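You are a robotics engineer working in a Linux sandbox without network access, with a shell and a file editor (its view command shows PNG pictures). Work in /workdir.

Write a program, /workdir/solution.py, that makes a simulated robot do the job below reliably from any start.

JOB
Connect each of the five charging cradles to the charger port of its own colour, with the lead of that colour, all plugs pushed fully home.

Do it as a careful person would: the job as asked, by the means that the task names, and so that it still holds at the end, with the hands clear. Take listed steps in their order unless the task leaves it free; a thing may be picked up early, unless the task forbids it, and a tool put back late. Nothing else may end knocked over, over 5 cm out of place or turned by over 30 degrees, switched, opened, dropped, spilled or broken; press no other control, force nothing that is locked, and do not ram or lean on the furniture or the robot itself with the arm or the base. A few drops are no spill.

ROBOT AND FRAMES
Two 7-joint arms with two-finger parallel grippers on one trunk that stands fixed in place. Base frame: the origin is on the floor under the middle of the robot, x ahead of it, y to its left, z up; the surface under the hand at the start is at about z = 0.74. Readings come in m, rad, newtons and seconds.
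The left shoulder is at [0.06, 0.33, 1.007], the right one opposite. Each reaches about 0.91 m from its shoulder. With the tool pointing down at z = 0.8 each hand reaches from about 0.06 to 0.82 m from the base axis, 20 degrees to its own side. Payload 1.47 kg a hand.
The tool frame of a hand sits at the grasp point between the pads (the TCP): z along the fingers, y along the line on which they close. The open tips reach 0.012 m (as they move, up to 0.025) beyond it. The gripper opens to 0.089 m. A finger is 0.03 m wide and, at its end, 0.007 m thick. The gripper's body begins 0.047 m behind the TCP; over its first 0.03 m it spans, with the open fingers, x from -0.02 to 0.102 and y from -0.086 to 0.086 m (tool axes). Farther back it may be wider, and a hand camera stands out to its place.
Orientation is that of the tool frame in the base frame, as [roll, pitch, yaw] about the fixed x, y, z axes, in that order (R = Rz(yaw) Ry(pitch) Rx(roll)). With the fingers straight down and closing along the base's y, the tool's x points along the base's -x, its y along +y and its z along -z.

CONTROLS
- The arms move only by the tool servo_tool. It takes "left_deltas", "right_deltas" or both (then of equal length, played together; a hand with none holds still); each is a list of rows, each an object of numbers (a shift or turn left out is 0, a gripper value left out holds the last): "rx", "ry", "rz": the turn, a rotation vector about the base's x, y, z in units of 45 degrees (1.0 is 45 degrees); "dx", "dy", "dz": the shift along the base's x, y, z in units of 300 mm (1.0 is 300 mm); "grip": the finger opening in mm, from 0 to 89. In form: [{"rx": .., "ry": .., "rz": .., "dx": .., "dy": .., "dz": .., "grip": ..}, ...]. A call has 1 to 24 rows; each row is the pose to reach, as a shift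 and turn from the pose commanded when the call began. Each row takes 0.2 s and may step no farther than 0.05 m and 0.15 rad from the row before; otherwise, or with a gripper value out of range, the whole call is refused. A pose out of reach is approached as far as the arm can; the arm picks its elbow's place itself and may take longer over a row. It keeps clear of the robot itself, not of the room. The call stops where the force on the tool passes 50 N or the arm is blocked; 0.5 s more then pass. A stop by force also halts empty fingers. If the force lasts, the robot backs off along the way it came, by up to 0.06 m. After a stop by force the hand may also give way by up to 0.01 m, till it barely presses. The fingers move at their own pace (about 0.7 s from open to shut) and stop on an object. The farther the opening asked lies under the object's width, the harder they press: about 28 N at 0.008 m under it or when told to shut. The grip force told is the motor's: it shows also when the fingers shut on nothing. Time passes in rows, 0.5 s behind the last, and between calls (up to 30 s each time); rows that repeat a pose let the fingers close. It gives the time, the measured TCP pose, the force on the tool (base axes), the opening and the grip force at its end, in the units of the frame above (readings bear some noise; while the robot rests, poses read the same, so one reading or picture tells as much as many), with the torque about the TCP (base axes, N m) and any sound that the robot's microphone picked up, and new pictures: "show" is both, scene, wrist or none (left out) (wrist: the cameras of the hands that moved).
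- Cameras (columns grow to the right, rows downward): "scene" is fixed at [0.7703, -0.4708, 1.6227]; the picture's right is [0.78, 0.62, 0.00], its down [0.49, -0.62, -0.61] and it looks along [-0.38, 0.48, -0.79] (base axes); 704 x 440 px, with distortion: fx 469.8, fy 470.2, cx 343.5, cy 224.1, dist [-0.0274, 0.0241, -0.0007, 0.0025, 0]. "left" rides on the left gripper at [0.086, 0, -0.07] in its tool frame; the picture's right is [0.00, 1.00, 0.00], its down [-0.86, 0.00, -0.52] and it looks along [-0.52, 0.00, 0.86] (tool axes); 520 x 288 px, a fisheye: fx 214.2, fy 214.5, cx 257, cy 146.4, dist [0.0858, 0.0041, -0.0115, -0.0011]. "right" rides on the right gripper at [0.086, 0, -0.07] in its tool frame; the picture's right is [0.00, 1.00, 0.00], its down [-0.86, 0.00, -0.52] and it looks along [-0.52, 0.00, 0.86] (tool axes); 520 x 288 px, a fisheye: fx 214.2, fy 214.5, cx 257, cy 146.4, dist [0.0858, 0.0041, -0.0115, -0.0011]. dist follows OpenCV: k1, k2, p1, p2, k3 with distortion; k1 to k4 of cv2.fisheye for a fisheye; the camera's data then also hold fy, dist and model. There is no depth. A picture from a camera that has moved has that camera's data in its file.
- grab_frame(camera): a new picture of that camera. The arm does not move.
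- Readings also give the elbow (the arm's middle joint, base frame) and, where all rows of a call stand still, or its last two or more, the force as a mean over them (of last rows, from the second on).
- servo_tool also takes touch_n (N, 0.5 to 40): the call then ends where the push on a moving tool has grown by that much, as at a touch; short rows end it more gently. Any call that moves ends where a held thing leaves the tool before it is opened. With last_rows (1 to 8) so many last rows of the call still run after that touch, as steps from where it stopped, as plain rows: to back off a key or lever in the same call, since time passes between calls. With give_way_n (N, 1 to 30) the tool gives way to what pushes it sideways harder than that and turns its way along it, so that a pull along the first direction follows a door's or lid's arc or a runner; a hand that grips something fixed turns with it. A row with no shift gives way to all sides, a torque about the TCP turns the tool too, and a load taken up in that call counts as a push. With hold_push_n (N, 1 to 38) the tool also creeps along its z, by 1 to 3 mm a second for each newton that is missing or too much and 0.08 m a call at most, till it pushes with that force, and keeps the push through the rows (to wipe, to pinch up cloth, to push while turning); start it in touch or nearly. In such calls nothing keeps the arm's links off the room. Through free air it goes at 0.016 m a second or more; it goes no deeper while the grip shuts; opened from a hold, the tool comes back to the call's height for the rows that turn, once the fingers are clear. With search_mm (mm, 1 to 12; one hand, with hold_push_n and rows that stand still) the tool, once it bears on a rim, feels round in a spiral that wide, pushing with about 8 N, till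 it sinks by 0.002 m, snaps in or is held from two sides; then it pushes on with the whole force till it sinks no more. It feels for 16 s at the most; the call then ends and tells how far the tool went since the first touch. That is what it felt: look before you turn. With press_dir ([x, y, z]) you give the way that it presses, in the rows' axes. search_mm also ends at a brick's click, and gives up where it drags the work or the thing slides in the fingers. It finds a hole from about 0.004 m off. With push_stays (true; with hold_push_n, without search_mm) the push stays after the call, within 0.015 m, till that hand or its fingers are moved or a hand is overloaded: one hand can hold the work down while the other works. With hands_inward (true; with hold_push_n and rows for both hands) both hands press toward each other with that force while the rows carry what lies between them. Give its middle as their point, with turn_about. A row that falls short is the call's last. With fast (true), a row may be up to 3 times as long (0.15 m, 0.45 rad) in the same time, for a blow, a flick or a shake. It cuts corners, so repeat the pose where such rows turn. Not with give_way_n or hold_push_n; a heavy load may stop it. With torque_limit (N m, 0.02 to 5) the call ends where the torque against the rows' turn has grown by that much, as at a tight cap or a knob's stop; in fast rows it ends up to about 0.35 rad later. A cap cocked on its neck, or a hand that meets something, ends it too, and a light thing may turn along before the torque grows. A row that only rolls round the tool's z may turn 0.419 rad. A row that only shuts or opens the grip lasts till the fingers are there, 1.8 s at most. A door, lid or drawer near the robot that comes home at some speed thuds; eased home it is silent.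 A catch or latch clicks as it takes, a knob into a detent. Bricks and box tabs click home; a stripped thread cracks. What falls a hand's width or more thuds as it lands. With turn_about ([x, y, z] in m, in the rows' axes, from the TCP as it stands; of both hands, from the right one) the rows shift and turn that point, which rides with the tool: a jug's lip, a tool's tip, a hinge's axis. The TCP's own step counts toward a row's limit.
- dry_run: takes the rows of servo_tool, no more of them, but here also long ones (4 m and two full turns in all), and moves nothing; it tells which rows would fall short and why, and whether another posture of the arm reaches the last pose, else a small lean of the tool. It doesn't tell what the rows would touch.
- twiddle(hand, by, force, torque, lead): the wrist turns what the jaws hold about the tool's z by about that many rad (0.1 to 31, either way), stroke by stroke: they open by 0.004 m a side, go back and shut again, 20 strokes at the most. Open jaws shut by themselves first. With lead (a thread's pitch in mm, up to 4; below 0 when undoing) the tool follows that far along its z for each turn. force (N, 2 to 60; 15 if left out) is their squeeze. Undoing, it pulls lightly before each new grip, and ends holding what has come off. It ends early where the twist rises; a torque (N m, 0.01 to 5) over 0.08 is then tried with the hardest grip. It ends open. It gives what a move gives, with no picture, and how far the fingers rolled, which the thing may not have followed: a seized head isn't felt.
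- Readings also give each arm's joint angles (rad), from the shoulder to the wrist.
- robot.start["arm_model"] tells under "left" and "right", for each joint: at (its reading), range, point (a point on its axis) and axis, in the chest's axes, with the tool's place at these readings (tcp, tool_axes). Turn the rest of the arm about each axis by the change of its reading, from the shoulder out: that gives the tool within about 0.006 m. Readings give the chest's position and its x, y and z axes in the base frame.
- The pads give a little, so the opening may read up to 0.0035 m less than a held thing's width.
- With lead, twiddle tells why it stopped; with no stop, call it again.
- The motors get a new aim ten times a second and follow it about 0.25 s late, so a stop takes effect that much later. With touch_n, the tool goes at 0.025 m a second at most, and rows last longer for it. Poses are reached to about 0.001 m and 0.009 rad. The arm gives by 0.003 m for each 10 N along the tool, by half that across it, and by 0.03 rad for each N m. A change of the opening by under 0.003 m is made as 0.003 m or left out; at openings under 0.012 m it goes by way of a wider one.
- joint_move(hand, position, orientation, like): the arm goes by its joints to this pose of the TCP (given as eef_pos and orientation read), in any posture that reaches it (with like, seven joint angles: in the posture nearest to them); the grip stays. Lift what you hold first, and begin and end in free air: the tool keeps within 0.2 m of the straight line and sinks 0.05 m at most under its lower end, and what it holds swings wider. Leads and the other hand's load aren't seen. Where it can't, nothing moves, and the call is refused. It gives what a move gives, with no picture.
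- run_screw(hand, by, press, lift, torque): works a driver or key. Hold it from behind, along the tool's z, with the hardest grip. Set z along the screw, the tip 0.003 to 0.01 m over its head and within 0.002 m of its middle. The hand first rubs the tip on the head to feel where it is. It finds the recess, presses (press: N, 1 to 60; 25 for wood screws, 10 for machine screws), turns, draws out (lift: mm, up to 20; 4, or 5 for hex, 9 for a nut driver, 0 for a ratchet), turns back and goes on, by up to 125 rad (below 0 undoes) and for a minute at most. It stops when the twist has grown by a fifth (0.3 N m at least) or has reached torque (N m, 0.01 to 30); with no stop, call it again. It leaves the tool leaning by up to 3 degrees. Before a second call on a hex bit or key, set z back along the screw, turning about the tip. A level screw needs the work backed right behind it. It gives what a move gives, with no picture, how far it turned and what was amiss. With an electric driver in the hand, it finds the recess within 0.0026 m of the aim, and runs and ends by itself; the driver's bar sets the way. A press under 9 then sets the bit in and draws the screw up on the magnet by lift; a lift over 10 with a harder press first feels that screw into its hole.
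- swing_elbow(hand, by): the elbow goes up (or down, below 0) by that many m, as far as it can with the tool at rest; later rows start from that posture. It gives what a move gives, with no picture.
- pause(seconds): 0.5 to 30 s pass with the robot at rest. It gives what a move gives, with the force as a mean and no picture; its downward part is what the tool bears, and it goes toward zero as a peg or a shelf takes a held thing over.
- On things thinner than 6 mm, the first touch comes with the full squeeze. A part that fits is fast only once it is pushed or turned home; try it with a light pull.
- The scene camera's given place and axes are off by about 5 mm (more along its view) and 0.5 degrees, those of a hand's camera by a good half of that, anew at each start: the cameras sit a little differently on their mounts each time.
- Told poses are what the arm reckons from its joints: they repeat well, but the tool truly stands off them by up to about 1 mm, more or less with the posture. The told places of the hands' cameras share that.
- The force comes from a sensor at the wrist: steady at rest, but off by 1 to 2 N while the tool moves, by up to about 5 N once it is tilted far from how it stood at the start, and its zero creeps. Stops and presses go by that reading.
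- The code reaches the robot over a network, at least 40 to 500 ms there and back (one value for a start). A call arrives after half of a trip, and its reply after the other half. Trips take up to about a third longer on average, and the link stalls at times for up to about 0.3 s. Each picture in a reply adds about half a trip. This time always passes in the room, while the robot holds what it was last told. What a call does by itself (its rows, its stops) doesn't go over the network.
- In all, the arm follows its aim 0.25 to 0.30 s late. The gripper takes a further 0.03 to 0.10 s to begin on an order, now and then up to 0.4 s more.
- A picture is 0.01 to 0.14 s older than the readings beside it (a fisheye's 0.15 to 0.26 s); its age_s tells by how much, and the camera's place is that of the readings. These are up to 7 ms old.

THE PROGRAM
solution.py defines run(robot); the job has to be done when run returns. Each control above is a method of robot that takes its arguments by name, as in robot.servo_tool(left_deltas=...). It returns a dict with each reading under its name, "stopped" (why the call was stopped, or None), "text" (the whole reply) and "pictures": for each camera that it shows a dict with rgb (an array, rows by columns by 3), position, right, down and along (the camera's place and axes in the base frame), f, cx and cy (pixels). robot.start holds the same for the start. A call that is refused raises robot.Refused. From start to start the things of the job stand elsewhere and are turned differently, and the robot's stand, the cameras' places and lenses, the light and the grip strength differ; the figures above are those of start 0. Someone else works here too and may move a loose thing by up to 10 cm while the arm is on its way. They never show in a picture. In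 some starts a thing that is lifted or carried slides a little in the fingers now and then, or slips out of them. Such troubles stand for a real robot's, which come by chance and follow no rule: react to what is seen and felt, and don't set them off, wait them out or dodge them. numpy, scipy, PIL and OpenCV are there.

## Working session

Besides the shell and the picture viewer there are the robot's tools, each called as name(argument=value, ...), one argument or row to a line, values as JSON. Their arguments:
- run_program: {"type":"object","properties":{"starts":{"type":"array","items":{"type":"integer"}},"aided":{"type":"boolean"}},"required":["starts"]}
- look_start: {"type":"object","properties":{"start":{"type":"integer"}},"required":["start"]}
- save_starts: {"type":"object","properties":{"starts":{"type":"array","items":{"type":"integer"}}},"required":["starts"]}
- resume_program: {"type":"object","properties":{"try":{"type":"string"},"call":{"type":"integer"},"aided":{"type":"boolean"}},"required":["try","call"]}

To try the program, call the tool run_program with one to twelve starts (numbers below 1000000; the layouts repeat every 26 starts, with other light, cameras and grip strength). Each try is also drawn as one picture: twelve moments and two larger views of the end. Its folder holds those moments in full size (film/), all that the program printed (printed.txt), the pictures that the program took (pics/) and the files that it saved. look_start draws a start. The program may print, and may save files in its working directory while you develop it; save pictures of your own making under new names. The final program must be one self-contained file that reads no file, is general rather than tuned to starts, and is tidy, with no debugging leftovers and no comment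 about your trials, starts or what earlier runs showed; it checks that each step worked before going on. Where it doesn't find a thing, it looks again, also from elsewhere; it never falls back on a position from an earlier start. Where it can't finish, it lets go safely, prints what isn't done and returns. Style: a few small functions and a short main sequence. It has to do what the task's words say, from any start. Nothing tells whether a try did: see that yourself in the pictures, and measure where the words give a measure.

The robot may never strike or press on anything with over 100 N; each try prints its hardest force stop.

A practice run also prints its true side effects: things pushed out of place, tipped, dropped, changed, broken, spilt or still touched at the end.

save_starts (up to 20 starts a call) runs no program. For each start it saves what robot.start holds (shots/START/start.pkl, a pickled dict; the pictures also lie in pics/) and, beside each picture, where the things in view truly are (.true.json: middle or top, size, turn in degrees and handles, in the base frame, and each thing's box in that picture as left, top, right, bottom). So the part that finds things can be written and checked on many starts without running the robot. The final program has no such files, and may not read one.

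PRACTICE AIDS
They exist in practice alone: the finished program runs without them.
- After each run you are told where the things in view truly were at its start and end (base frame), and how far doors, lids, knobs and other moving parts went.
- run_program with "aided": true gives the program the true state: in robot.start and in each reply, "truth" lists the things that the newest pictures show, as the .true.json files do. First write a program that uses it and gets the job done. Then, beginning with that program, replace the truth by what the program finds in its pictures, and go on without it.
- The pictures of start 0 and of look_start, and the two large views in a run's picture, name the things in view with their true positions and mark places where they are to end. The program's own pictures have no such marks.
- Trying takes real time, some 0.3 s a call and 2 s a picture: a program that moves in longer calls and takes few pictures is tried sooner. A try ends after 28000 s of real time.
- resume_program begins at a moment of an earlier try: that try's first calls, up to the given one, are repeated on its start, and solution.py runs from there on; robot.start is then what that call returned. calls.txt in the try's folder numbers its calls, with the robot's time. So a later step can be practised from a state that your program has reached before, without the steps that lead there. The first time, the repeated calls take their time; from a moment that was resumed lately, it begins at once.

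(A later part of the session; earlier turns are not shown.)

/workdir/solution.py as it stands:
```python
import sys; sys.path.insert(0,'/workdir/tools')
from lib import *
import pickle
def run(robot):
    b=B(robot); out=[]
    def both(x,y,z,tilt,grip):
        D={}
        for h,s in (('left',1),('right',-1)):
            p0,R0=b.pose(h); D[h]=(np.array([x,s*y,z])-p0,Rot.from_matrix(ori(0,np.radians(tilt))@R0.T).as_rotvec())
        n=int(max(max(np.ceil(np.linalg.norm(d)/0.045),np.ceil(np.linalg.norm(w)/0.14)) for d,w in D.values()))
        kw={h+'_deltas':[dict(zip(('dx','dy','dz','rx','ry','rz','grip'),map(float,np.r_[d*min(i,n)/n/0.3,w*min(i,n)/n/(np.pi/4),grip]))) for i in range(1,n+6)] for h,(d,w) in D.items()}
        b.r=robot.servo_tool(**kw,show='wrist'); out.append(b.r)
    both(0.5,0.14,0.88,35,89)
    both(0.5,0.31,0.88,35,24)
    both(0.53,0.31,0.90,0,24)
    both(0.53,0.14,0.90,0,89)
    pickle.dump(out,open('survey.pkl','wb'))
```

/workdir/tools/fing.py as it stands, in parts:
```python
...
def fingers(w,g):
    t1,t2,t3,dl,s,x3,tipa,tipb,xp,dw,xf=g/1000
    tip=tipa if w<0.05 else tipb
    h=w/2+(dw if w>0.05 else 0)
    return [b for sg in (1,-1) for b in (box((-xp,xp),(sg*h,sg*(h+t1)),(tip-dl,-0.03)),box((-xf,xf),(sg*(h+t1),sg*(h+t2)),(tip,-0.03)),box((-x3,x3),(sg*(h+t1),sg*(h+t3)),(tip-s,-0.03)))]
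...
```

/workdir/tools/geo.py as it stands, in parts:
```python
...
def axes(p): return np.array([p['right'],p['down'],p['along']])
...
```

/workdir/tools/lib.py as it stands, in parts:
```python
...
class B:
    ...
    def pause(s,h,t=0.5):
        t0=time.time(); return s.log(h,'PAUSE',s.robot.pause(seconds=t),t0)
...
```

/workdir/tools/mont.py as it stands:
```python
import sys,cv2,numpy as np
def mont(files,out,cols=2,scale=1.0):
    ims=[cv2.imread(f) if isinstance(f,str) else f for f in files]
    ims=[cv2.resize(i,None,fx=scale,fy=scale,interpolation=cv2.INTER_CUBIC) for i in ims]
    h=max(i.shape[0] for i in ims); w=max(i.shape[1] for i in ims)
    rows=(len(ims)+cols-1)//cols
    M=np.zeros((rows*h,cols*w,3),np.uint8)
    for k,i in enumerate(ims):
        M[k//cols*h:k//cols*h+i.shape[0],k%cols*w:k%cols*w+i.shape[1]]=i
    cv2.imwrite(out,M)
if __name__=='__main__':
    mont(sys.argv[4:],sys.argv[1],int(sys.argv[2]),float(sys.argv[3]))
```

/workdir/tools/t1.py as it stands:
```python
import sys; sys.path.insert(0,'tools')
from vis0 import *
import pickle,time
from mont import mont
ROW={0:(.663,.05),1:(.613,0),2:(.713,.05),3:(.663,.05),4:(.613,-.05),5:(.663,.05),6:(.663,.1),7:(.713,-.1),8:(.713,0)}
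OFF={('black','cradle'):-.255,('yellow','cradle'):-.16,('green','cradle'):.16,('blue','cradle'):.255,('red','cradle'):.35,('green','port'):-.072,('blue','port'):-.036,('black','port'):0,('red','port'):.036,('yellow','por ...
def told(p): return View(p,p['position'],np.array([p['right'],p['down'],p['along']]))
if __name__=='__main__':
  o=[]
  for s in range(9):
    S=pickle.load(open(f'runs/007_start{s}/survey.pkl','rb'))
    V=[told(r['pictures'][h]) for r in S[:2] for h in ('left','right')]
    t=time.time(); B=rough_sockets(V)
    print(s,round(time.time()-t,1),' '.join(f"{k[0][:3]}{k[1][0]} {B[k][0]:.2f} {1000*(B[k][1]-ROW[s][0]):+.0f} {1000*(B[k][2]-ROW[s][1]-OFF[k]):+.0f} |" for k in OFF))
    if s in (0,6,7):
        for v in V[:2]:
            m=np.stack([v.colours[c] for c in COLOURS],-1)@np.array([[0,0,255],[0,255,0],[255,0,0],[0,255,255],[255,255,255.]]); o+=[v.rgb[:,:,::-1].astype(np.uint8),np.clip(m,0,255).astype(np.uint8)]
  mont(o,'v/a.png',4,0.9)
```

View /workdir/v/a.png

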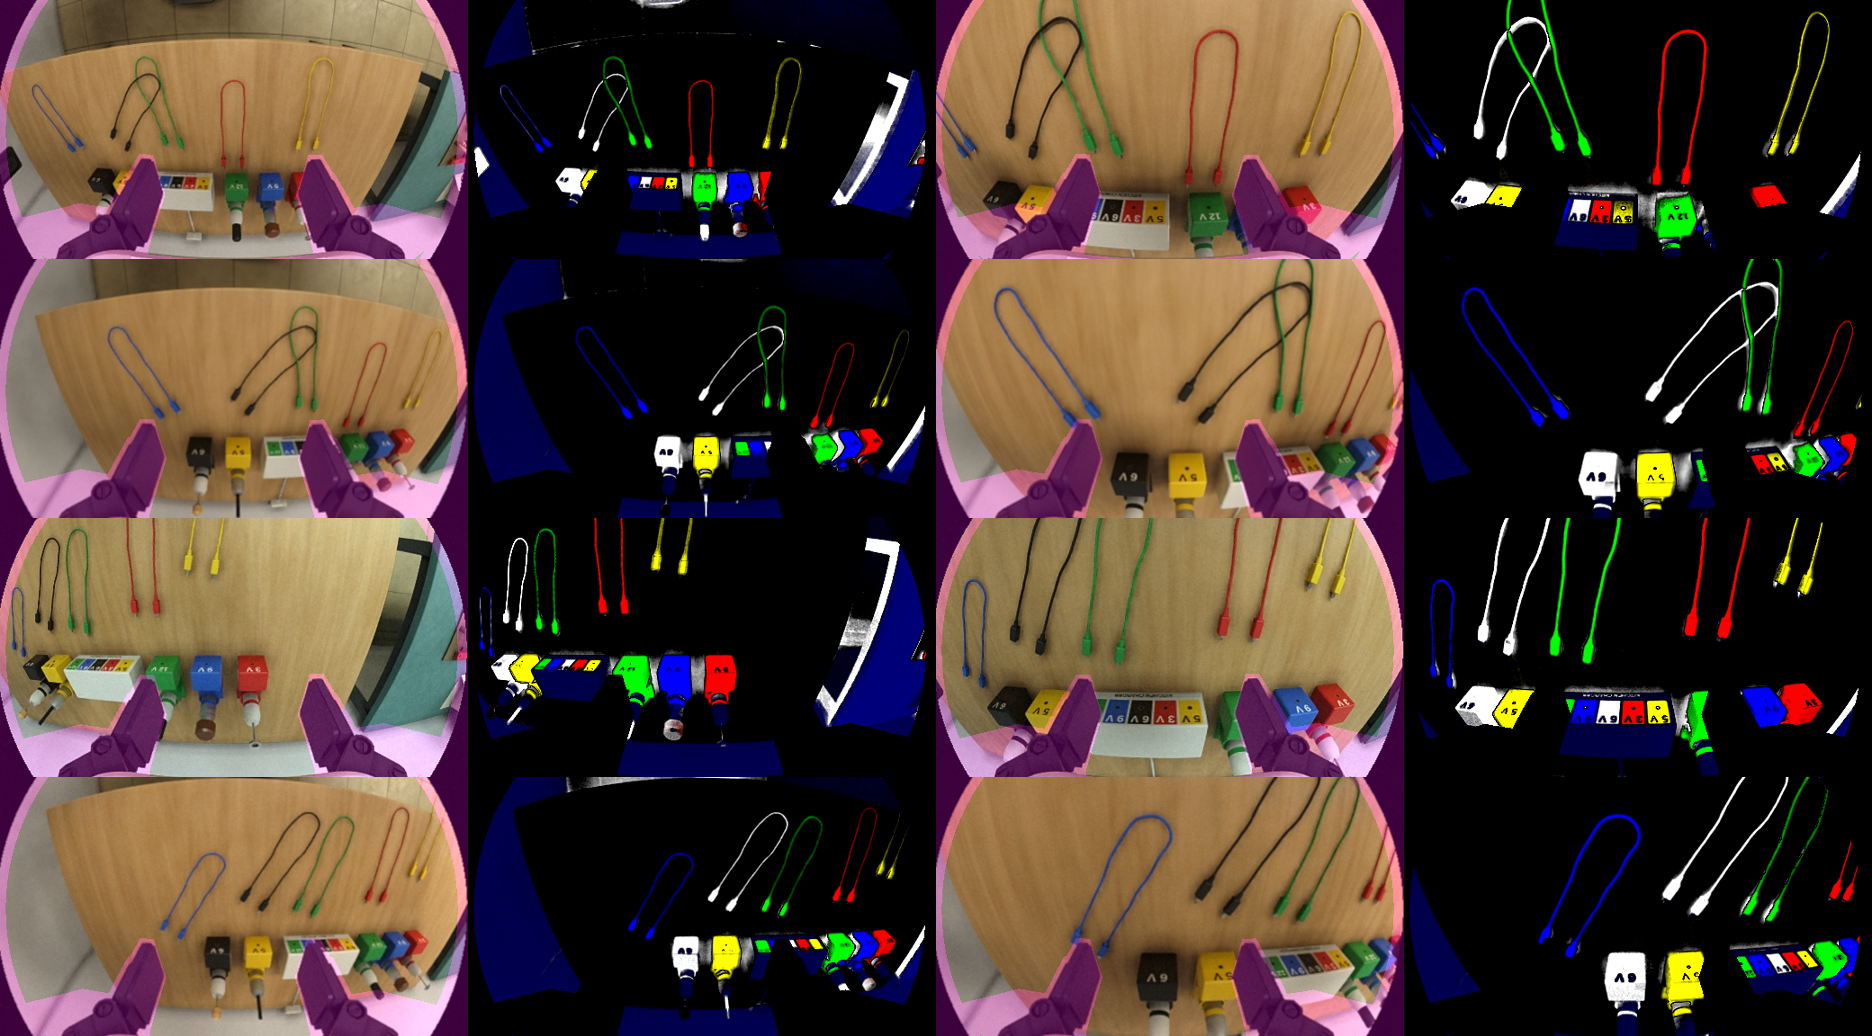

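```bash
cd /workdir; cat > main.py <<'E'
"""Connects each charging cradle to the charger port of its colour with the lead of that colour.

Lengths are in metres, angles in radians, forces in newtons.  A plug's place is the middle of the
front face of its body, and its yaw is the way its barrel points.  A socket's name is (colour, kind).
"""
import itertools
from collections import namedtuple

import cv2
import numpy as np
from scipy.optimize import least_squares
from scipy.spatial.transform import Rotation

TABLE = 0.74
UP = np.array([0.0, 0.0, 1.0])
COLOURS = ("red", "green", "blue", "yellow", "black")
KINDS = ("cradle", "port")
TINTS = ((1.08, 0.34, 0.47), (0.26, 1.01, 0.73), (0.26, 0.65, 2.11), (1.31, 1.4, 0.38))  # RGB over the table's

PLUG_WIDTH, BODY, BARREL, RELIEF = 0.012, 0.024, 0.010, 0.012
PLUG_Z, SOCKET_Z = TABLE + PLUG_WIDTH / 2, TABLE + 0.036
SPAN = 0.39  # how far apart the plugs of a lead may be taken
FINGER_TIP, FINGER_HALF = 0.025, 0.015
PROTRUSION = 0.003  # of a held plug's body beyond the fingers
OPENING, WIDE = 0.024, 0.089
HOVER, CARRY = 0.06, 0.075
TILTS = np.radians([0, 6, 12, 17])
ARM_STIFFNESS = 2300.0
FULL_PUSH, TUG = 32.0, 6.0
AIM_OFFSETS = ((0, 0), (0, 0.0022), (0, -0.0022), (0.0028, 0), (-0.0028, 0))  # sideways, upward

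Shot = namedtuple("Shot", "position rotation width rgb")
Plug = namedtuple("Plug", "place yaw quality")
Grasp = namedtuple("Grasp", "arm place yaw tilt opening back flipped")  # back: how far behind the plug's body


# ---------------------------------------------------------------- geometry

def heading(yaw):
    return grid(np.cos(yaw), np.sin(yaw), 0.0)


def about_z(yaw):
    return Rotation.from_euler("z", yaw).as_matrix()


def wrap(angle):
    return (angle + np.pi) % (2 * np.pi) - np.pi


def distance(a, b):
    return np.linalg.norm(a - b)


def tool_rotation(yaw, tilt):
    """Fingers down and leaning by tilt towards yaw, with the camera behind them."""
    return Rotation.from_euler("yz", [-tilt, yaw]).as_matrix() @ np.diag([-1.0, 1.0, -1.0])


def tool_place(plug_place, yaw, tilt):
    """Where the TCP stands to hold a plug, its fingertips just above the plug's underside."""
    ahead = PROTRUSION + FINGER_HALF * np.cos(tilt) + FINGER_TIP * np.sin(tilt)
    above = 0.0012 + FINGER_TIP * np.cos(tilt) + FINGER_HALF * np.sin(tilt) - PLUG_WIDTH / 2
    return plug_place - ahead * heading(yaw) + above * UP


def grid(x, y, z):
    return np.stack(np.broadcast_arrays(x, y, z), -1)


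def box(xs, ys, zs):
    return np.array(list(itertools.product(xs, ys, zs)))


def cone(x0, r0, x1, r1):
    angles = np.arange(8) * np.pi / 4
    return np.vstack([grid(x, r * np.cos(angles), r * np.sin(angles)) for x, r in ((x0, r0), (x1, r1))])


PLUG_PARTS = (box((-BODY, 0), (-0.006, 0.006), (-0.006, 0.006)),
              cone(-BODY, 0.004, -BODY - RELIEF, 0.0027),
              cone(-BODY - RELIEF, 0.0019, -BODY - RELIEF - 0.01, 0.0019))


def placed(points, place, yaw):
    return place + points @ about_z(yaw).T


def finger_parts(width):
    """The outline of both fingertips as convex parts, in the tool frame."""
    tip, half = (0.0209, width / 2) if width < 0.05 else (0.0088, width / 2 - 0.0006)
    layers = ((0.014, 0, 0.0013, -0.0007), (0.0163, 0.0013, 0.0067, 0), (0.0085, 0.0013, 0.0135, 0.009))
    return [box((-x, x), (side * (half + inner), side * (half + outer)), (tip - short, -0.03))
            for side in (1, -1) for x, inner, outer, short in layers]


def hand_parts(width):
    """Convex parts that generously enclose the fingers and their links, in the tool frame."""
    half, tip = width / 2, np.interp(width, [0.03, 0.06, WIDE], [0.0235, 0.019, 0.011])
    return [part for side in (1, -1) for part in (
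        box((-0.017, 0.0175), (side * (half - 0.0007), side * (half + 0.008)), (tip, -0.03)),
        box((-0.01, 0.01), (side * half, side * (half + 0.015)), (tip - 0.008, -0.03)),
        np.vstack([box((-0.02, 0.02), (side * half, side * (half + 0.022)), (tip - 0.04,)),
                   box((-0.02, 0.02), (side * half, side * (half + 0.06)), (tip - 0.06,))]),
        box((-0.025, 0.02), (0, side * 0.07), (-0.046, -0.05)))]


# ---------------------------------------------------------------- pictures

def soft(depth, blur):
    return 0.5 + 0.5 * np.tanh(depth / blur)


def ramp(values, low, high):
    return np.clip((values - low) / (high - low), 0, 1)


def colour_maps(ratio):
    """For each lead colour, how much of it (0 to 1) each pixel shows; ratio is the picture over the table's colour."""
    maps, errors = [], []
    for tint in TINTS:
        mix = np.array([tint, np.ones(3)])
        parts = np.maximum(ratio @ np.linalg.pinv(mix), [0, -0.3])
        light = parts.sum(2)
        errors.append(np.linalg.norm(ratio - parts @ mix, axis=2))
        maps.append(ramp(parts[..., 0] / np.maximum(light, 0.6), 0.15, 0.85) * ramp(light, 0.35, 0.5))
    maps = np.array(maps) * (errors == np.min(errors, 0))
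    maps[COLOURS.index("yellow")] *= ramp(ratio[..., 1], 0.55, 0.8)
    brightness = np.float32((ratio * [1, 1, 0.6]).max(2))
    around = np.clip(cv2.morphologyEx(cv2.blur(brightness, (5, 5)), cv2.MORPH_CLOSE, np.ones((27, 27))), 0.55, 1)
    black = ramp(brightness / around, 0.78, 0.36) * ramp(cv2.dilate(maps.max(0), np.ones((3, 3))), 0.4, 0.1)
    return dict(zip(COLOURS, np.float32([*maps, black])))


class Camera:
    """A hand's fisheye: its lens and its mount in the tool frame."""

    def __init__(self, picture, position, rotation):
        self.place = (picture["position"] - position) @ rotation
        self.axes = np.array([picture[axis] for axis in ("right", "down", "along")]) @ rotation
        self.focal, self.centre = np.array([picture["f"], picture["fy"]]), np.array([picture["cx"], picture["cy"]])
        self.bend = [*picture["dist"][::-1], 1]
        rows, columns = picture["rgb"].shape[:2]
        flat = (grid(np.arange(columns), np.arange(rows)[:, None], 0)[..., :2] - self.centre) / self.focal
        radius = np.linalg.norm(flat, axis=2, keepdims=True) + 1e-9
        angles = np.linspace(0, 1.25, 500)
        angle = np.interp(radius, angles * np.polyval(self.bend, angles ** 2), angles)
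        self.rays = np.concatenate([flat / radius * np.sin(angle), np.cos(angle)], 2)
        self.lit = angle[..., 0] < 1.08

    def project(self, points):
        radius = np.linalg.norm(points[..., :2], axis=-1, keepdims=True) + 1e-12
        angle = np.arctan2(radius, points[..., 2:])
        bent = angle * np.polyval(self.bend, np.minimum(angle, 1.25) ** 2)
        return self.centre + self.focal * points[..., :2] * bent / radius

    def depth_inside(self, parts, place, axes, rays):
        """By how many pixels each ray lies within the outline of convex parts, seen from this place and axes."""
        depths = []
        for part in parts:
            part = (part - place) @ axes.T
            hull = part[cv2.convexHull(np.float32(1000 * part[:, :2] / part[:, 2:]), returnPoints=False)[:, 0]]
            normals = np.cross(hull, np.roll(hull, -1, 0))
            depths.append((rays @ (normals / np.linalg.norm(normals, axis=1, keepdims=True)).T).min(-1))
        return np.max(depths, 0) * self.focal[0]

    def calibrate(self, shot_pairs):
        """Corrects the mount till the fingers show where they are; the shots of a pair share one opening."""
        def mount(change):
            return self.place + change[:3] / 1000, Rotation.from_rotvec(change[3:] / 100).as_matrix() @ self.axes

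        def misfit(change, blur):
            errors = [soft(self.depth_inside(parts, *mount(change), rays), blur) - dark for parts, rays, dark in samples]
            return np.concatenate([*errors, change[:3] * 0.25, change[3:] * 4])

        samples, change = [], np.zeros(6)
        for pair in shot_pairs:
            parts, brightness = finger_parts(pair[0].width), np.max([shot.rgb for shot in pair], (0, 3))
            depth = self.depth_inside(parts, self.place, self.axes, self.rays)
            tips = np.arange(len(depth))[:, None] < np.nonzero(depth > 0)[0].min() + 42
            finger = np.median(brightness[tips & (depth > 5)])
            behind = np.maximum(cv2.dilate(cv2.blur(brightness, (3, 3)), np.ones((5, 5))), 2.2 * finger + 1)
            near = tips & (abs(depth) < 12)
            samples.append((parts, self.rays[near], ramp((behind - brightness) / (behind - finger), 0.19, 0.81)[near]))
        for blur in (4, 2, 0.8):
            change = least_squares(misfit, change, args=(blur,), loss="cauchy", f_scale=0.3, max_nfev=15).x
        self.place, self.axes = mount(change)
        log("mount", change.round(1))


class View:
    """A hand camera's picture, placed in the base frame."""

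    def __init__(self, camera, shot):
        self.camera, self.rgb = camera, shot.rgb
        self.position, self.axes = shot.position + shot.rotation @ camera.place, camera.axes @ shot.rotation.T
        hand = camera.depth_inside(hand_parts(shot.width), camera.place, camera.axes, camera.rays) > 0
        self.clear = np.float32(camera.lit & ~hand)
        table = grid(np.arange(0.36, 0.7, 0.003)[:, None], np.arange(-0.55, 0.55, 0.003), TABLE)
        pixels = self.sample(self.rgb, table)[self.sample(self.clear, table) > 0.99]
        wood = np.median(pixels[pixels[:, 0] >= 1.3 * pixels[:, 2]], axis=0)
        self.colours = {name: found * self.clear for name, found in colour_maps(self.rgb / wood).items()}

    def sample(self, image, points):
        pixels = self.camera.project((points - self.position) @ self.axes.T)
        return cv2.remap(image, np.float32(pixels), None, cv2.INTER_LINEAR)

    def depth_inside(self, parts, window):
        return self.camera.depth_inside(parts, self.position, self.axes, self.camera.rays[window])

    def pixel_size(self, point):
        return distance(point, self.position) / self.camera.focal[0]

    def window(self, point, radius):
        """The indices of the pixels round a point."""
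        away = distance(point, self.position)
        near = self.camera.rays @ (self.axes @ (point - self.position)) > away * np.cos(radius / away)
        return np.nonzero(near * self.clear)


# ---------------------------------------------------------------- arms

class Arm:
    def __init__(self, robot, name):
        self.robot, self.name, self.side = robot, name, 1 if name == "left" else -1
        self.shoulder = np.array([0.06, 0.33 * self.side, 1.007])
        self.yaw = 0.0
        self.read(robot.start)
        self.camera = Camera(robot.start["pictures"][name], self.position, self.rotation)
        self.sockets = {}

    def read(self, reply):
        self.position = np.array(reply[f"{self.name}_eef_pos"])
        self.rotation = Rotation.from_euler("xyz", reply[f"{self.name}_orientation"]).as_matrix()
        self.force, self.width = np.array(reply[f"{self.name}_force"]), reply[f"{self.name}_width"]
        self.yaw += wrap(np.arctan2(-self.rotation[0, 1], self.rotation[1, 1]) - self.yaw)
        self.tilt = np.arcsin(-self.rotation[2, 0])
        self.stopped, self.snapped = bool(reply["stopped"]), "snap" in reply["text"]

    def servo(self, steps, grip=None, **options):
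        """Plays (shift, turn) steps, each counted from the pose now commanded."""
        rows = [dict(zip(("dx", "dy", "dz", "rx", "ry", "rz"), map(float, [*shift / 0.3, *turn / (np.pi / 4)])))
                for shift, turn in steps]
        if grip is not None:
            rows[0]["grip"] = float(1000 * grip)
        self.read(self.robot.servo_tool(**{f"{self.name}_deltas": rows}, **options))

    def shift(self, by, pace=0.02, **options):
        count = int(np.clip(np.ceil(np.linalg.norm(by) / pace), 1, 24))
        self.servo([(by * (i + 1) / count, np.zeros(3)) for i in range(count)], **options)

    def grip(self, width):
        self.shift(np.zeros(3), grip=width)

    def go(self, place, yaw=None, tilt=None, pace=0.045, **options):
        """Goes straight to a pose and tells whether it got there."""
        goal = np.array([*place, self.yaw if yaw is None else yaw, self.tilt if tilt is None else tilt])
        for _ in range(6):
            way = goal - [*self.position, self.yaw, self.tilt]
            count = int(max(np.linalg.norm(way[:3]) / pace, np.linalg.norm(way[3:]) / 0.13)) + 1
            turns = [tool_rotation(*(goal - way * (1 - (i + 1) / count))[3:]) @ self.rotation.T for i in range(min(count, 20))]
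            self.servo([(way[:3] * (i + 1) / count, Rotation.from_matrix(turn).as_rotvec()) for i, turn in enumerate(turns)],
                       **options)
            if self.stopped or count <= 20:
                break
        return not self.stopped and distance(self.position, place) < 0.006 and abs(self.yaw - goal[3]) < 0.06

    def settle_at(self, place, yaw, tilt):
        for _ in range(3):
            self.read(self.robot.pause(seconds=0.5))
            if abs(self.position - place).max() < 0.0006 or not self.go(place, yaw, tilt, pace=0.005):
                break

    def rise(self, height):
        if self.position[2] < height - 0.01:
            self.shift((height - self.position[2]) * UP, pace=0.03)

    def photograph(self):
        self.read(self.robot.pause(seconds=0.6))
        rgb = self.robot.grab_frame(camera=self.name)["pictures"][self.name]["rgb"]
        return Shot(self.position, self.rotation, self.width, np.float32(rgb))

    def look(self):
        return View(self.camera, self.photograph())

    def nearest_yaw(self, place, yaw):
        """The yaw nearest to this one that the wrist can take there."""
        way = place - self.shoulder
        middle = np.arctan2(way[1], way[0]) + self.side * np.radians(90)
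        return np.clip(middle + np.clip(wrap(yaw - middle), *np.radians([-120, 120])), -3.3, 3.3)

    def reaches(self, plug_place, yaw, tilt):
        along = tool_rotation(yaw, tilt)[:, 2]
        wrist = tool_place(plug_place, yaw, tilt) - 0.247 * along - self.shoulder
        stretch = np.hypot(wrist @ along, np.linalg.norm(np.cross(wrist, along)) - 0.076)
        return 0.2 < stretch < 0.615 and abs(self.nearest_yaw(plug_place, yaw) - yaw) < 0.03

    def tilt_for(self, *poses):
        """The least tilt at which the hand holds a plug at each of these (place, yaw), or None."""
        return next((tilt for tilt in TILTS if all(self.reaches(*pose, tilt) for pose in poses)), None)

    def go_with(self, plug_place, yaw, tilt, **options):
        """Goes to where the hand holds a plug of this place and yaw."""
        return self.go(tool_place(plug_place, yaw, tilt), yaw, tilt, **options)


# ---------------------------------------------------------------- finding the sockets

def face_template(half_width, low, high, zs, framed):
    ys = abs(np.arange(-20, 21) * 0.002)
    inside = (ys < half_width) & (zs > low) & (zs < high)
    around = (ys < half_width + 0.006) & (zs > low - 0.008) & (zs < high + 0.006 * framed) & ~inside
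    return np.float32(inside / inside.sum() - around / around.sum())


def find_faces(views):
    """Rough places of the sockets, from the coloured cradle fronts and port labels."""
    xs, ys, zs = np.arange(0.5, 0.85, 0.004), np.arange(-0.65, 0.65, 0.002), np.arange(-0.007, 0.075, 0.002)[:, None]
    templates = {"cradle": face_template(0.029, 0, 0.062, zs, False), "port": face_template(0.016, 0.019, 0.066, zs, True)}
    layers = [np.dstack([*(ramp(view.colours[colour], 0.45, 0.8) for colour in COLOURS), view.clear]) for view in views]
    scores = {name: [] for name in itertools.product(COLOURS, KINDS)}
    for x in xs:
        shown = sum(view.sample(layer, grid(x, ys, TABLE + zs)) / (0.01 + (ys[:, None] - view.position[1]) ** 2) ** 2
                    for view, layer in zip(views, layers))
        for colour, kind in scores:
            share = np.float32(shown[..., COLOURS.index(colour)] / (shown[..., -1] + 1e-6))
            scores[colour, kind].append(cv2.matchTemplate(share, templates[kind], cv2.TM_CCORR)[0])
    ys = ys[20:-20]
    charger = np.median([ys[np.max(scores[colour, "port"], 0).argmax()] for colour in COLOURS])
    found = {}
    for name, score in scores.items():
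        score = np.array(score) * ((abs(ys - charger) < 0.11) == (name[1] == "port"))
        row, column = np.unravel_index(score.argmax(), score.shape)
        log("face", name, score.max().round(2), xs[row].round(3), ys[column].round(3), quiet=True)
        if score.max() > 0.3:
            found[name] = np.array([xs[row], ys[column], SOCKET_Z])
    return found


def find_hole(view, colour, guess):
    """The middle of a socket's hole near the guess, or None."""
    offsets = np.arange(-80, 81) * 0.0002
    face = view.sample(view.rgb.max(2), guess + grid(0, offsets, offsets[:, None]))
    radius = np.hypot(offsets[45:-45], offsets[45:-45, None])
    template = (radius > 0.003) & (radius < 0.0039) if colour == "black" else radius > 0.0032
    template = cv2.GaussianBlur(np.float32(template), (0, 0), 0.6 * view.pixel_size(guess) / 0.0002)
    _, score, _, (column, row) = cv2.minMaxLoc(cv2.matchTemplate(face, template, cv2.TM_CCOEFF_NORMED))
    ray = guess + [0, offsets[column + 35], offsets[row + 35]] - view.position
    log("hole", colour, round(score, 2), (view.position + ray * (SOCKET_Z - view.position[2]) / ray[2]).round(4), quiet=True)
    return view.position + ray * (SOCKET_Z - view.position[2]) / ray[2] if score > 0.4 else None


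def onto_line(sockets):
    """The sockets moved onto the straight line that they form, and the yaw that points into them."""
    points = np.array(list(sockets.values()))
    line = least_squares(lambda k: np.polyval(k, points[:, 1]) - points[:, 0], [0, np.median(points[:, 0])],
                         loss="soft_l1", f_scale=0.001).x
    return {name: np.array([np.polyval(line, y), y, z]) for name, (_, y, z) in sockets.items()}, -np.arctan(line[0])


# ---------------------------------------------------------------- finding the plugs

def cord_shown(view, colour, place, yaw):
    """How well a cord of this colour shows behind a plug of this place and yaw."""
    tail = grid(-BODY - np.arange(0.013, 0.034, 0.002)[:, None], np.arange(-0.006, 0.0061, 0.001), 0)
    return ramp(view.sample(view.colours[colour], placed(tail, place, yaw)).max(1), 0, 0.4).mean()


def fit_plug(view, colour, middle):
    """The plug that best explains the colour round a point of the table."""
    def pose(state):
        return middle + [state[0] / 1000, state[1] / 1000, 0] + 0.013 * heading(state[2] / 10), state[2] / 10

    def depth(state):
        return view.depth_inside([placed(part, *pose(state)) for part in PLUG_PARTS], window)

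    def misfit(state, blur):
        return (soft(depth(state), blur) - shown) * seen

    window = view.window(middle, 0.04)
    shown = ramp(view.colours[colour][window], 0, 0.8)
    seen = 1 - np.max([view.colours[other][window] for other in COLOURS if other not in (colour, "black")], 0)
    starts = [np.array([0, 0, 10 * yaw]) for yaw in np.arange(-np.pi, np.pi, np.pi / 12)]
    costs = np.array([np.sum(misfit(state, 1.5) ** 2) for state in starts])
    dips = [i for i in np.argsort(costs) if costs[i] <= min(costs[i - 1], costs[(i + 1) % len(costs)])][:2]
    fits = [least_squares(misfit, starts[i], args=(1.0,), max_nfev=15, ftol=1e-4) for i in {*dips, dips[0] - 12}]
    pixel = view.pixel_size(middle)
    state = min(fits, key=lambda fit: fit.cost - 4e-5 / pixel ** 2 * cord_shown(view, colour, *pose(fit.x))).x
    inside = depth(state)
    body, rim = inside > 0, (inside < -1) & (inside > -1 - 0.003 / pixel)
    quality = shown[body].sum() / max(seen[body].sum(), BODY * PLUG_WIDTH / pixel ** 2) - shown[rim].sum() / max(rim.sum(), 1)
    return Plug(pose(state)[0], wrap(pose(state)[1]), quality)


def find_plugs(view, colour, xs, ys):
    """Plugs of a colour that lie on the table within these bounds."""
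    plane = grid(np.arange(*xs, 0.001)[:, None], np.arange(*ys, 0.001), PLUG_Z)
    shown = view.sample(view.colours[colour], plane)
    blobs = cv2.GaussianBlur(shown, (0, 0), 4.5) - 0.6 * cv2.GaussianBlur(shown, (0, 0), 14)
    peaks = np.argwhere((blobs == cv2.dilate(blobs, np.ones((17, 17)))) & (blobs > 0.28))
    peaks = sorted(map(tuple, peaks), key=lambda at: -blobs[at])[:5]
    return [plug for plug in (fit_plug(view, colour, plane[at]) for at in peaks) if plug.quality > 0.5]


def distinct(plugs):
    """The plugs, surest first, without second sightings."""
    kept = []
    for plug in sorted(plugs, key=lambda plug: -plug.quality):
        if all(distance(middle_of(plug), middle_of(other)) > 0.012 for other in kept):
            kept.append(plug)
    return kept


def middle_of(plug):
    return plug.place - BODY / 2 * heading(plug.yaw)


def trace_cord(view, colour, plug):
    """Yields (point, yaw, distance from the plug's middle) along the plug's cord, as far as it shows."""
    point, yaw = plug.place - (BODY + RELIEF) * heading(plug.yaw) - 0.002 * UP, plug.yaw
    bends, steps = np.linspace(-0.6, 0.6, 25), np.arange(0.003, 0.016, 0.002)[:, None, None]
    for back in np.arange(BODY / 2 + RELIEF + 0.005, 0.1, 0.005):
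        shown = view.sample(view.colours[colour], point - steps * heading(yaw + bends)).mean(0) - 0.1 * abs(bends)
        if shown.max() < 0.15:
            return
        yaw += bends[shown.argmax()]
        point = point - 0.005 * heading(yaw)
        yield point + 0.002 * UP, yaw, back


def clutter(view, colour, plug, grasp):
    """The area of other things that show where the fingers would come down."""
    half = grasp.opening / 2 + 0.009
    room = placed(box((-PROTRUSION - 2 * FINGER_HALF - 0.002, 0.002), (-half, half), (-0.006, 0.004)), grasp.place, grasp.yaw)
    window, pixel = view.window(grasp.place, 0.06), view.pixel_size(grasp.place)
    own = view.depth_inside([placed(part, plug.place, plug.yaw) for part in PLUG_PARTS], window) * pixel
    shown = {name: found[window] > (0.75 if name == "black" else 0.45) for name, found in view.colours.items()}
    other = np.any([shown[name] & (own < -0.003 if name in (colour, "black") else True)
                    for name in COLOURS if name != colour or not grasp.back], 0)
    return np.sum(other & (view.depth_inside([room], window) > 0)) * pixel ** 2


# ---------------------------------------------------------------- the bench

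class Bench:
    """Both arms, and what they know of the row of sockets."""

    def __init__(self, robot):
        self.arms = [Arm(robot, "left"), Arm(robot, "right")]
        self.sockets, self.filled, self.views = {}, set(), []
        self.yaw = self.face = self.middle = 0.0

    def survey(self):
        """Calibrates the cameras and finds the row, looking from more places while a socket is missing."""
        views = []
        for arm in self.arms:
            shots = []
            for x, y, z, tilt, opening in ((0.53, 0.14, 0.9, 0, WIDE), (0.5, 0.14, 0.88, 0.6, WIDE),
                                           (0.5, 0.31, 0.88, 0.6, OPENING), (0.53, 0.31, 0.9, 0, OPENING)):
                arm.go(np.array([x, y * arm.side, z]), 0, tilt, grip=opening)
                shots.append(arm.photograph())
            arm.camera.calibrate([shots[:2], shots[2:]])
            views += [View(arm.camera, shot) for shot in shots[1:3]]
        found = find_faces(views)
        for y in (0.38, 0.2, 0.05):
            if len(found) < len(COLOURS) * len(KINDS):
                found = find_faces(views := views + [self.look_from(arm, [0.48, y * arm.side, 0.88], 0.5) for arm in self.arms])
        if len(found) > 1:
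            self.sockets, self.yaw = onto_line(found)
            self.face, self.middle, _ = np.median(list(self.sockets.values()), 0)

    def measure_sockets(self, arm):
        """Finds the hole of each socket that this hand reaches, from the pose in which it will bring the plug."""
        holes = {}
        for name, guess in sorted(self.sockets.items(), key=lambda item: -arm.side * item[1][1]):
            tilt = arm.tilt_for((guess, self.yaw))
            for standoff in (0.05, 0.035, 0.065) if tilt is not None else ():
                self.make_room(arm, guess)
                arm.go_with(guess - standoff * heading(self.yaw), self.yaw, tilt, grip=WIDE)
                if (hole := find_hole(arm.look(), name[0], guess)) is not None:
                    holes[name] = hole
                    break
        arm.sockets = onto_line(holes)[0] if len(holes) > 2 else holes
        log("sockets", arm.name, {k: v.round(4).tolist() for k, v in arm.sockets.items()}, np.degrees(self.yaw).round(1), quiet=True)

    def make_room(self, arm, place):
        """Takes the other hand out of the way to this place."""
        other = self.arms[self.arms[0] is arm]
        if other.side * (other.position[1] - place[1]) < 0.3 or other.position[2] < TABLE + 0.15:
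            other.rise(TABLE + 0.15)
            y = other.side * max(other.side * place[1] + 0.32, other.side * self.middle + 0.2)
            other.go(np.array([0.42, y, TABLE + 0.22]), 0, TILTS[2])

    def look_from(self, arm, place, tilt):
        self.make_room(arm, place)
        arm.rise(TABLE + 0.13)
        arm.go(np.array(place), 0, tilt, grip=WIDE)
        return arm.look()

    def loose_plugs(self, colour, count):
        """Up to count plugs of a colour that lie on the table; looks from more places while one is missing."""
        plugs, self.views = [], []
        for back, aside, height in ((0.22, 0.19, 0.21), (0.16, 0.33, 0.17), (0.16, 0.06, 0.17), (0.28, 0.25, 0.19)):
            for arm in sorted(self.arms, key=lambda arm: arm.position[2]):
                view = self.look_from(arm, [max(self.face - back, 0.38), self.middle + arm.side * aside, TABLE + height], 0)
                self.views.append(view)
                plugs += find_plugs(view, colour, (self.face - 0.32, self.face - 0.008), view.position[1] + np.array([-0.3, 0.3]))
            if len(distinct(plugs)) >= count:
                break
        log("plugs", colour, [show(p) for p in distinct(plugs)], truth=colour)
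        return distinct(plugs)[:count]

    def clear_of_row(self, grasp):
        outline = np.vstack([*hand_parts(grasp.opening)[:-1], box((0.11,), (-0.03, 0.03), (-0.047,))])
        points = tool_place(grasp.place, grasp.yaw, grasp.tilt) + outline @ tool_rotation(grasp.yaw, grasp.tilt).T
        low = points[points[:, 2] < TABLE + 0.08]
        return ((low - [self.face, self.middle, 0]) @ heading(self.yaw)).max() < -0.002

    def direct_grasp(self, plug, name):
        """The best grasp in which one hand can take the plug to the socket, or None."""
        grasps = []
        for arm in self.arms:
            yaw = arm.nearest_yaw(plug.place, plug.yaw)
            if name in arm.sockets and abs(wrap(yaw - plug.yaw)) < 0.05:
                tilt = arm.tilt_for((plug.place, yaw), (arm.sockets[name], self.yaw))
                grasps += [] if tilt is None else [Grasp(arm, plug.place, yaw, tilt, OPENING, 0, False)]
        return min(filter(self.clear_of_row, grasps), default=None,
                   key=lambda grasp: grasp.tilt + 0.1 * distance(grasp.arm.shoulder, grasp.arm.sockets[name]))

    def shifting_grasp(self, point, yaw, back, aim):
        """The best grasp of a lead at this point that serves to lay it down towards y = aim, or None."""
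        options = []
        for arm, flipped in itertools.product(self.arms, (False, True)):
            hand_yaw = arm.nearest_yaw(point, yaw + np.pi * flipped)
            askew, place = abs(wrap(hand_yaw - yaw - np.pi * flipped)), point + BODY / 2 * heading(hand_yaw)
            tilt = arm.tilt_for((place, hand_yaw))
            if askew < 0.45 and tilt is not None:
                grasp = Grasp(arm, place, hand_yaw, tilt, OPENING + 0.02 * askew, back, flipped)
                options += [(flipped + askew + tilt - 0.5 * arm.side * (aim + point[1]), grasp)] * self.clear_of_row(grasp)
        return min(options, key=lambda option: option[0], default=(0, None))[1]

    def free_spot(self, grasp, name, aim):
        """A bare place near y = aim for the held plug, from which a hand can take it to the socket."""
        xs, ys = self.face + np.arange(-0.3, -0.04, 0.002), np.arange(-0.55, 0.55, 0.002)
        plane = grid(xs[:, None], ys, TABLE + 0.003)
        taken = np.max([view.sample(np.max(list(view.colours.values()), 0), plane) * (abs(ys - view.position[1]) < 0.3)
                        for view in self.views], 0)
        costs = 12 * cv2.blur(np.float32(taken > 0.3), (33, 37), anchor=(16, 28)) + abs(ys - aim) - 0.3 * xs[:, None]
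        for at in np.argsort(costs[45:-15:3, ::4], axis=None):
            spot = plane[45:-15:3, ::4].reshape(-1, 3)[at] + 0.003 * UP
            takers = [self.direct_grasp(Plug(spot + [0.01, y, 0], self.yaw, 1), name) for y in (-0.015, 0.015)]
            if all(takers) and grasp.arm.tilt_for(self.pose_at(grasp, spot)) is not None:
                return spot
        return None

    def pose_at(self, grasp, spot):
        """The grasp's place and yaw when its plug lies at the spot and points at the row."""
        yaw = self.yaw + np.pi * grasp.flipped * grasp.arm.side
        return spot - (BODY / 2 + grasp.back) * heading(self.yaw) + BODY / 2 * heading(yaw), yaw


# ---------------------------------------------------------------- handling a plug

def next_move(plugs, sockets):
    """The plug to move next, its socket, the y to shift it towards if need be, and whether the cord lets it go home.

    The lead keeps its U without a twist: the plug that lies on the side it has to travel to goes first.
    """
    if len(plugs) == 1:
        name = min(sockets, key=lambda name: distance(sockets[name], plugs[0].place))
        return plugs[0], name, sockets[name][1], True
    way = np.sign(sum(point[1] for point in sockets.values()) - sum(plug.place[1] for plug in plugs)) or 1
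    last, first = sorted(plugs, key=lambda plug: way * plug.place[1])
    near, far = sorted(sockets, key=lambda name: way * sockets[name][1])
    slack = distance(sockets[far], last.place) < SPAN
    if not slack and way * (first.place[1] - sockets[near][1]) > -0.03:
        return last, near, sockets[near][1], True
    return first, far, sockets[near][1] + way * 0.07, slack


def hover(bench, grasp):
    bench.make_room(grasp.arm, grasp.place)
    grasp.arm.rise(TABLE + 0.085)
    return grasp.arm.go_with(grasp.place + HOVER * UP, grasp.yaw, grasp.tilt, grip=grasp.opening)


def inspect(bench, colour, plug, name, aim):
    """Looks at the plug from just above it, following it if it lies elsewhere; gives (view, plug) or None."""
    for _ in range(3):
        grasp = (bench.direct_grasp(plug, name) or bench.shifting_grasp(middle_of(plug), plug.yaw, 0, aim)
                 or bench.shifting_grasp(plug.place - [0.05, 0, 0], 0, 0, aim))
        if grasp is None:
            return None
        hover(bench, grasp)
        view, middle = grasp.arm.look(), middle_of(plug)
        found = find_plugs(view, colour, (middle[0] - 0.04, min(middle[0] + 0.04, bench.face)), middle[1] + np.array([-0.04, 0.04]))
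        log("inspect", grasp.arm.name, [show(p) for p in found], truth=colour)
        if not found:
            return None
        guess, plug = plug, min(found, key=lambda seen: distance(middle_of(seen), middle))
        if distance(plug.place, guess.place) < 0.008 and abs(wrap(plug.yaw - guess.yaw)) < 0.25:
            return view, plug
    return None


def choose_grasps(bench, view, colour, plug, name, aim, slack):
    """Grasps to try in turn, each with whether it goes straight home: by the body if that lies free, else by the cord."""
    direct = bench.direct_grasp(plug, name) if slack else None
    body = direct or bench.shifting_grasp(middle_of(plug), plug.yaw, 0, aim)
    cords = [bench.shifting_grasp(*point, aim) for point in trace_cord(view, colour, plug)]
    cord = min(filter(None, cords), key=lambda grasp: clutter(view, colour, plug, grasp) + 2e-4 * grasp.back, default=None)
    log("clutter", body and round(1e6 * clutter(view, colour, plug, body)), cord and (round(1e6 * clutter(view, colour, plug, cord)), cord.back.round(3)))
    if cord and body and clutter(view, colour, plug, body) > 1.5e-5:
        body = None
    return [(grasp, grasp is direct) for grasp in (body, cord) if grasp]


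def holds(grasp):
    return 0.0008 < grasp.arm.width < 0.009 if grasp.back else abs(grasp.arm.width - PLUG_WIDTH) < 0.0016


def let_go(arm):
    arm.grip(OPENING)
    arm.shift(HOVER * UP)


def pick(bench, grasp):
    """Closes the fingers on the lead, and tells whether they hold what they should."""
    arm, goal = grasp.arm, tool_place(grasp.place, grasp.yaw, grasp.tilt) - 0.0005 * bool(grasp.back) * UP
    if not hover(bench, grasp):
        return False
    if arm.go(goal + 0.014 * UP, grasp.yaw, grasp.tilt, touch_n=4):
        arm.settle_at(goal + 0.014 * UP, grasp.yaw, grasp.tilt)
        arm.shift((goal[2] - arm.position[2]) * UP, pace=0.003, touch_n=4)
    if arm.position[2] < goal[2] + 0.0015:
        arm.grip(0)
    log("pick", arm.name, "tilt", np.degrees(grasp.tilt).round(), "yaw", np.degrees(grasp.yaw).round(), "back", grasp.back, "flip", grasp.flipped,
        "off", (1000 * (arm.position - goal)).round(1), "w", arm.width, "F", arm.force, held=grasp)
    if not holds(grasp):
        let_go(arm)
    return holds(grasp)


def carry(bench, grasp, place, yaw, tilt):
    """Takes the held lead over the others to above this pose; stops where its cord tugs or it leaves the fingers."""
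    arm = grasp.arm
    if grasp.back:
        arm.shift(0.012 * UP + (grasp.back + 0.02) * heading(grasp.yaw) * (1 if grasp.flipped else -1), touch_n=TUG)
    bench.make_room(arm, place)
    goal = tool_place(np.array([*place[:2], PLUG_Z + CARRY]), yaw, tilt)
    lifted = np.array([min(arm.position[0], bench.face - 0.08), arm.position[1], goal[2]])
    arrived = arm.go(lifted, touch_n=TUG) and arm.go(goal, yaw, tilt, touch_n=TUG)
    log("carry", arrived, arm.position, "w", arm.width, "F", arm.force, held=grasp)
    return arrived and holds(grasp)


def lay_down(grasp, place):
    """Lowers the held lead till it lies on the table at this place, and lets go."""
    arm = grasp.arm
    if holds(grasp):
        arm.go_with(place + 0.0005 * UP, arm.yaw, arm.tilt, pace=0.01, touch_n=3)
    log("lay", arm.position, "w", arm.width, "F", arm.force, held=grasp)
    let_go(arm)


def drop_here(bench, grasp):
    """Lays the held lead down below the hand, or a little farther from the row."""
    arm = grasp.arm
    place = arm.position - tool_place(np.zeros(3), arm.yaw, arm.tilt)
    lay_down(grasp, np.array([min(place[0], bench.face - 0.09), place[1], PLUG_Z]))


def shift_plug(bench, grasp, name, aim):
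    """Takes the held lead to a bare place from which its plug can be taken home."""
    spot = bench.free_spot(grasp, name, aim)
    log("spot", spot)
    if spot is not None:
        place, yaw = bench.pose_at(grasp, spot)
        ahead = min(grasp.back, 0.04) * heading(bench.yaw)
        if carry(bench, grasp, place + ahead, yaw, grasp.arm.tilt_for((place, yaw))):
            return lay_down(grasp, place)
    return drop_here(bench, grasp)


def push(arm, ahead):
    """Pushes the plug on till it snaps home or stands firm, then eases off; gives whether it snapped, and its travel."""
    idle = arm.force
    arm.shift(0.02 * ahead, pace=0.0015, touch_n=2.5)
    start, snapped, load, advance = arm.position, arm.snapped, 0, np.inf
    steps = [(round((idle - arm.force) @ ahead, 1), arm.position.tolist())]
    for _ in range(14):
        if snapped or load > FULL_PUSH or (advance < 0.0006 and load > 7 + 3000 * distance(arm.position, start)):
            break
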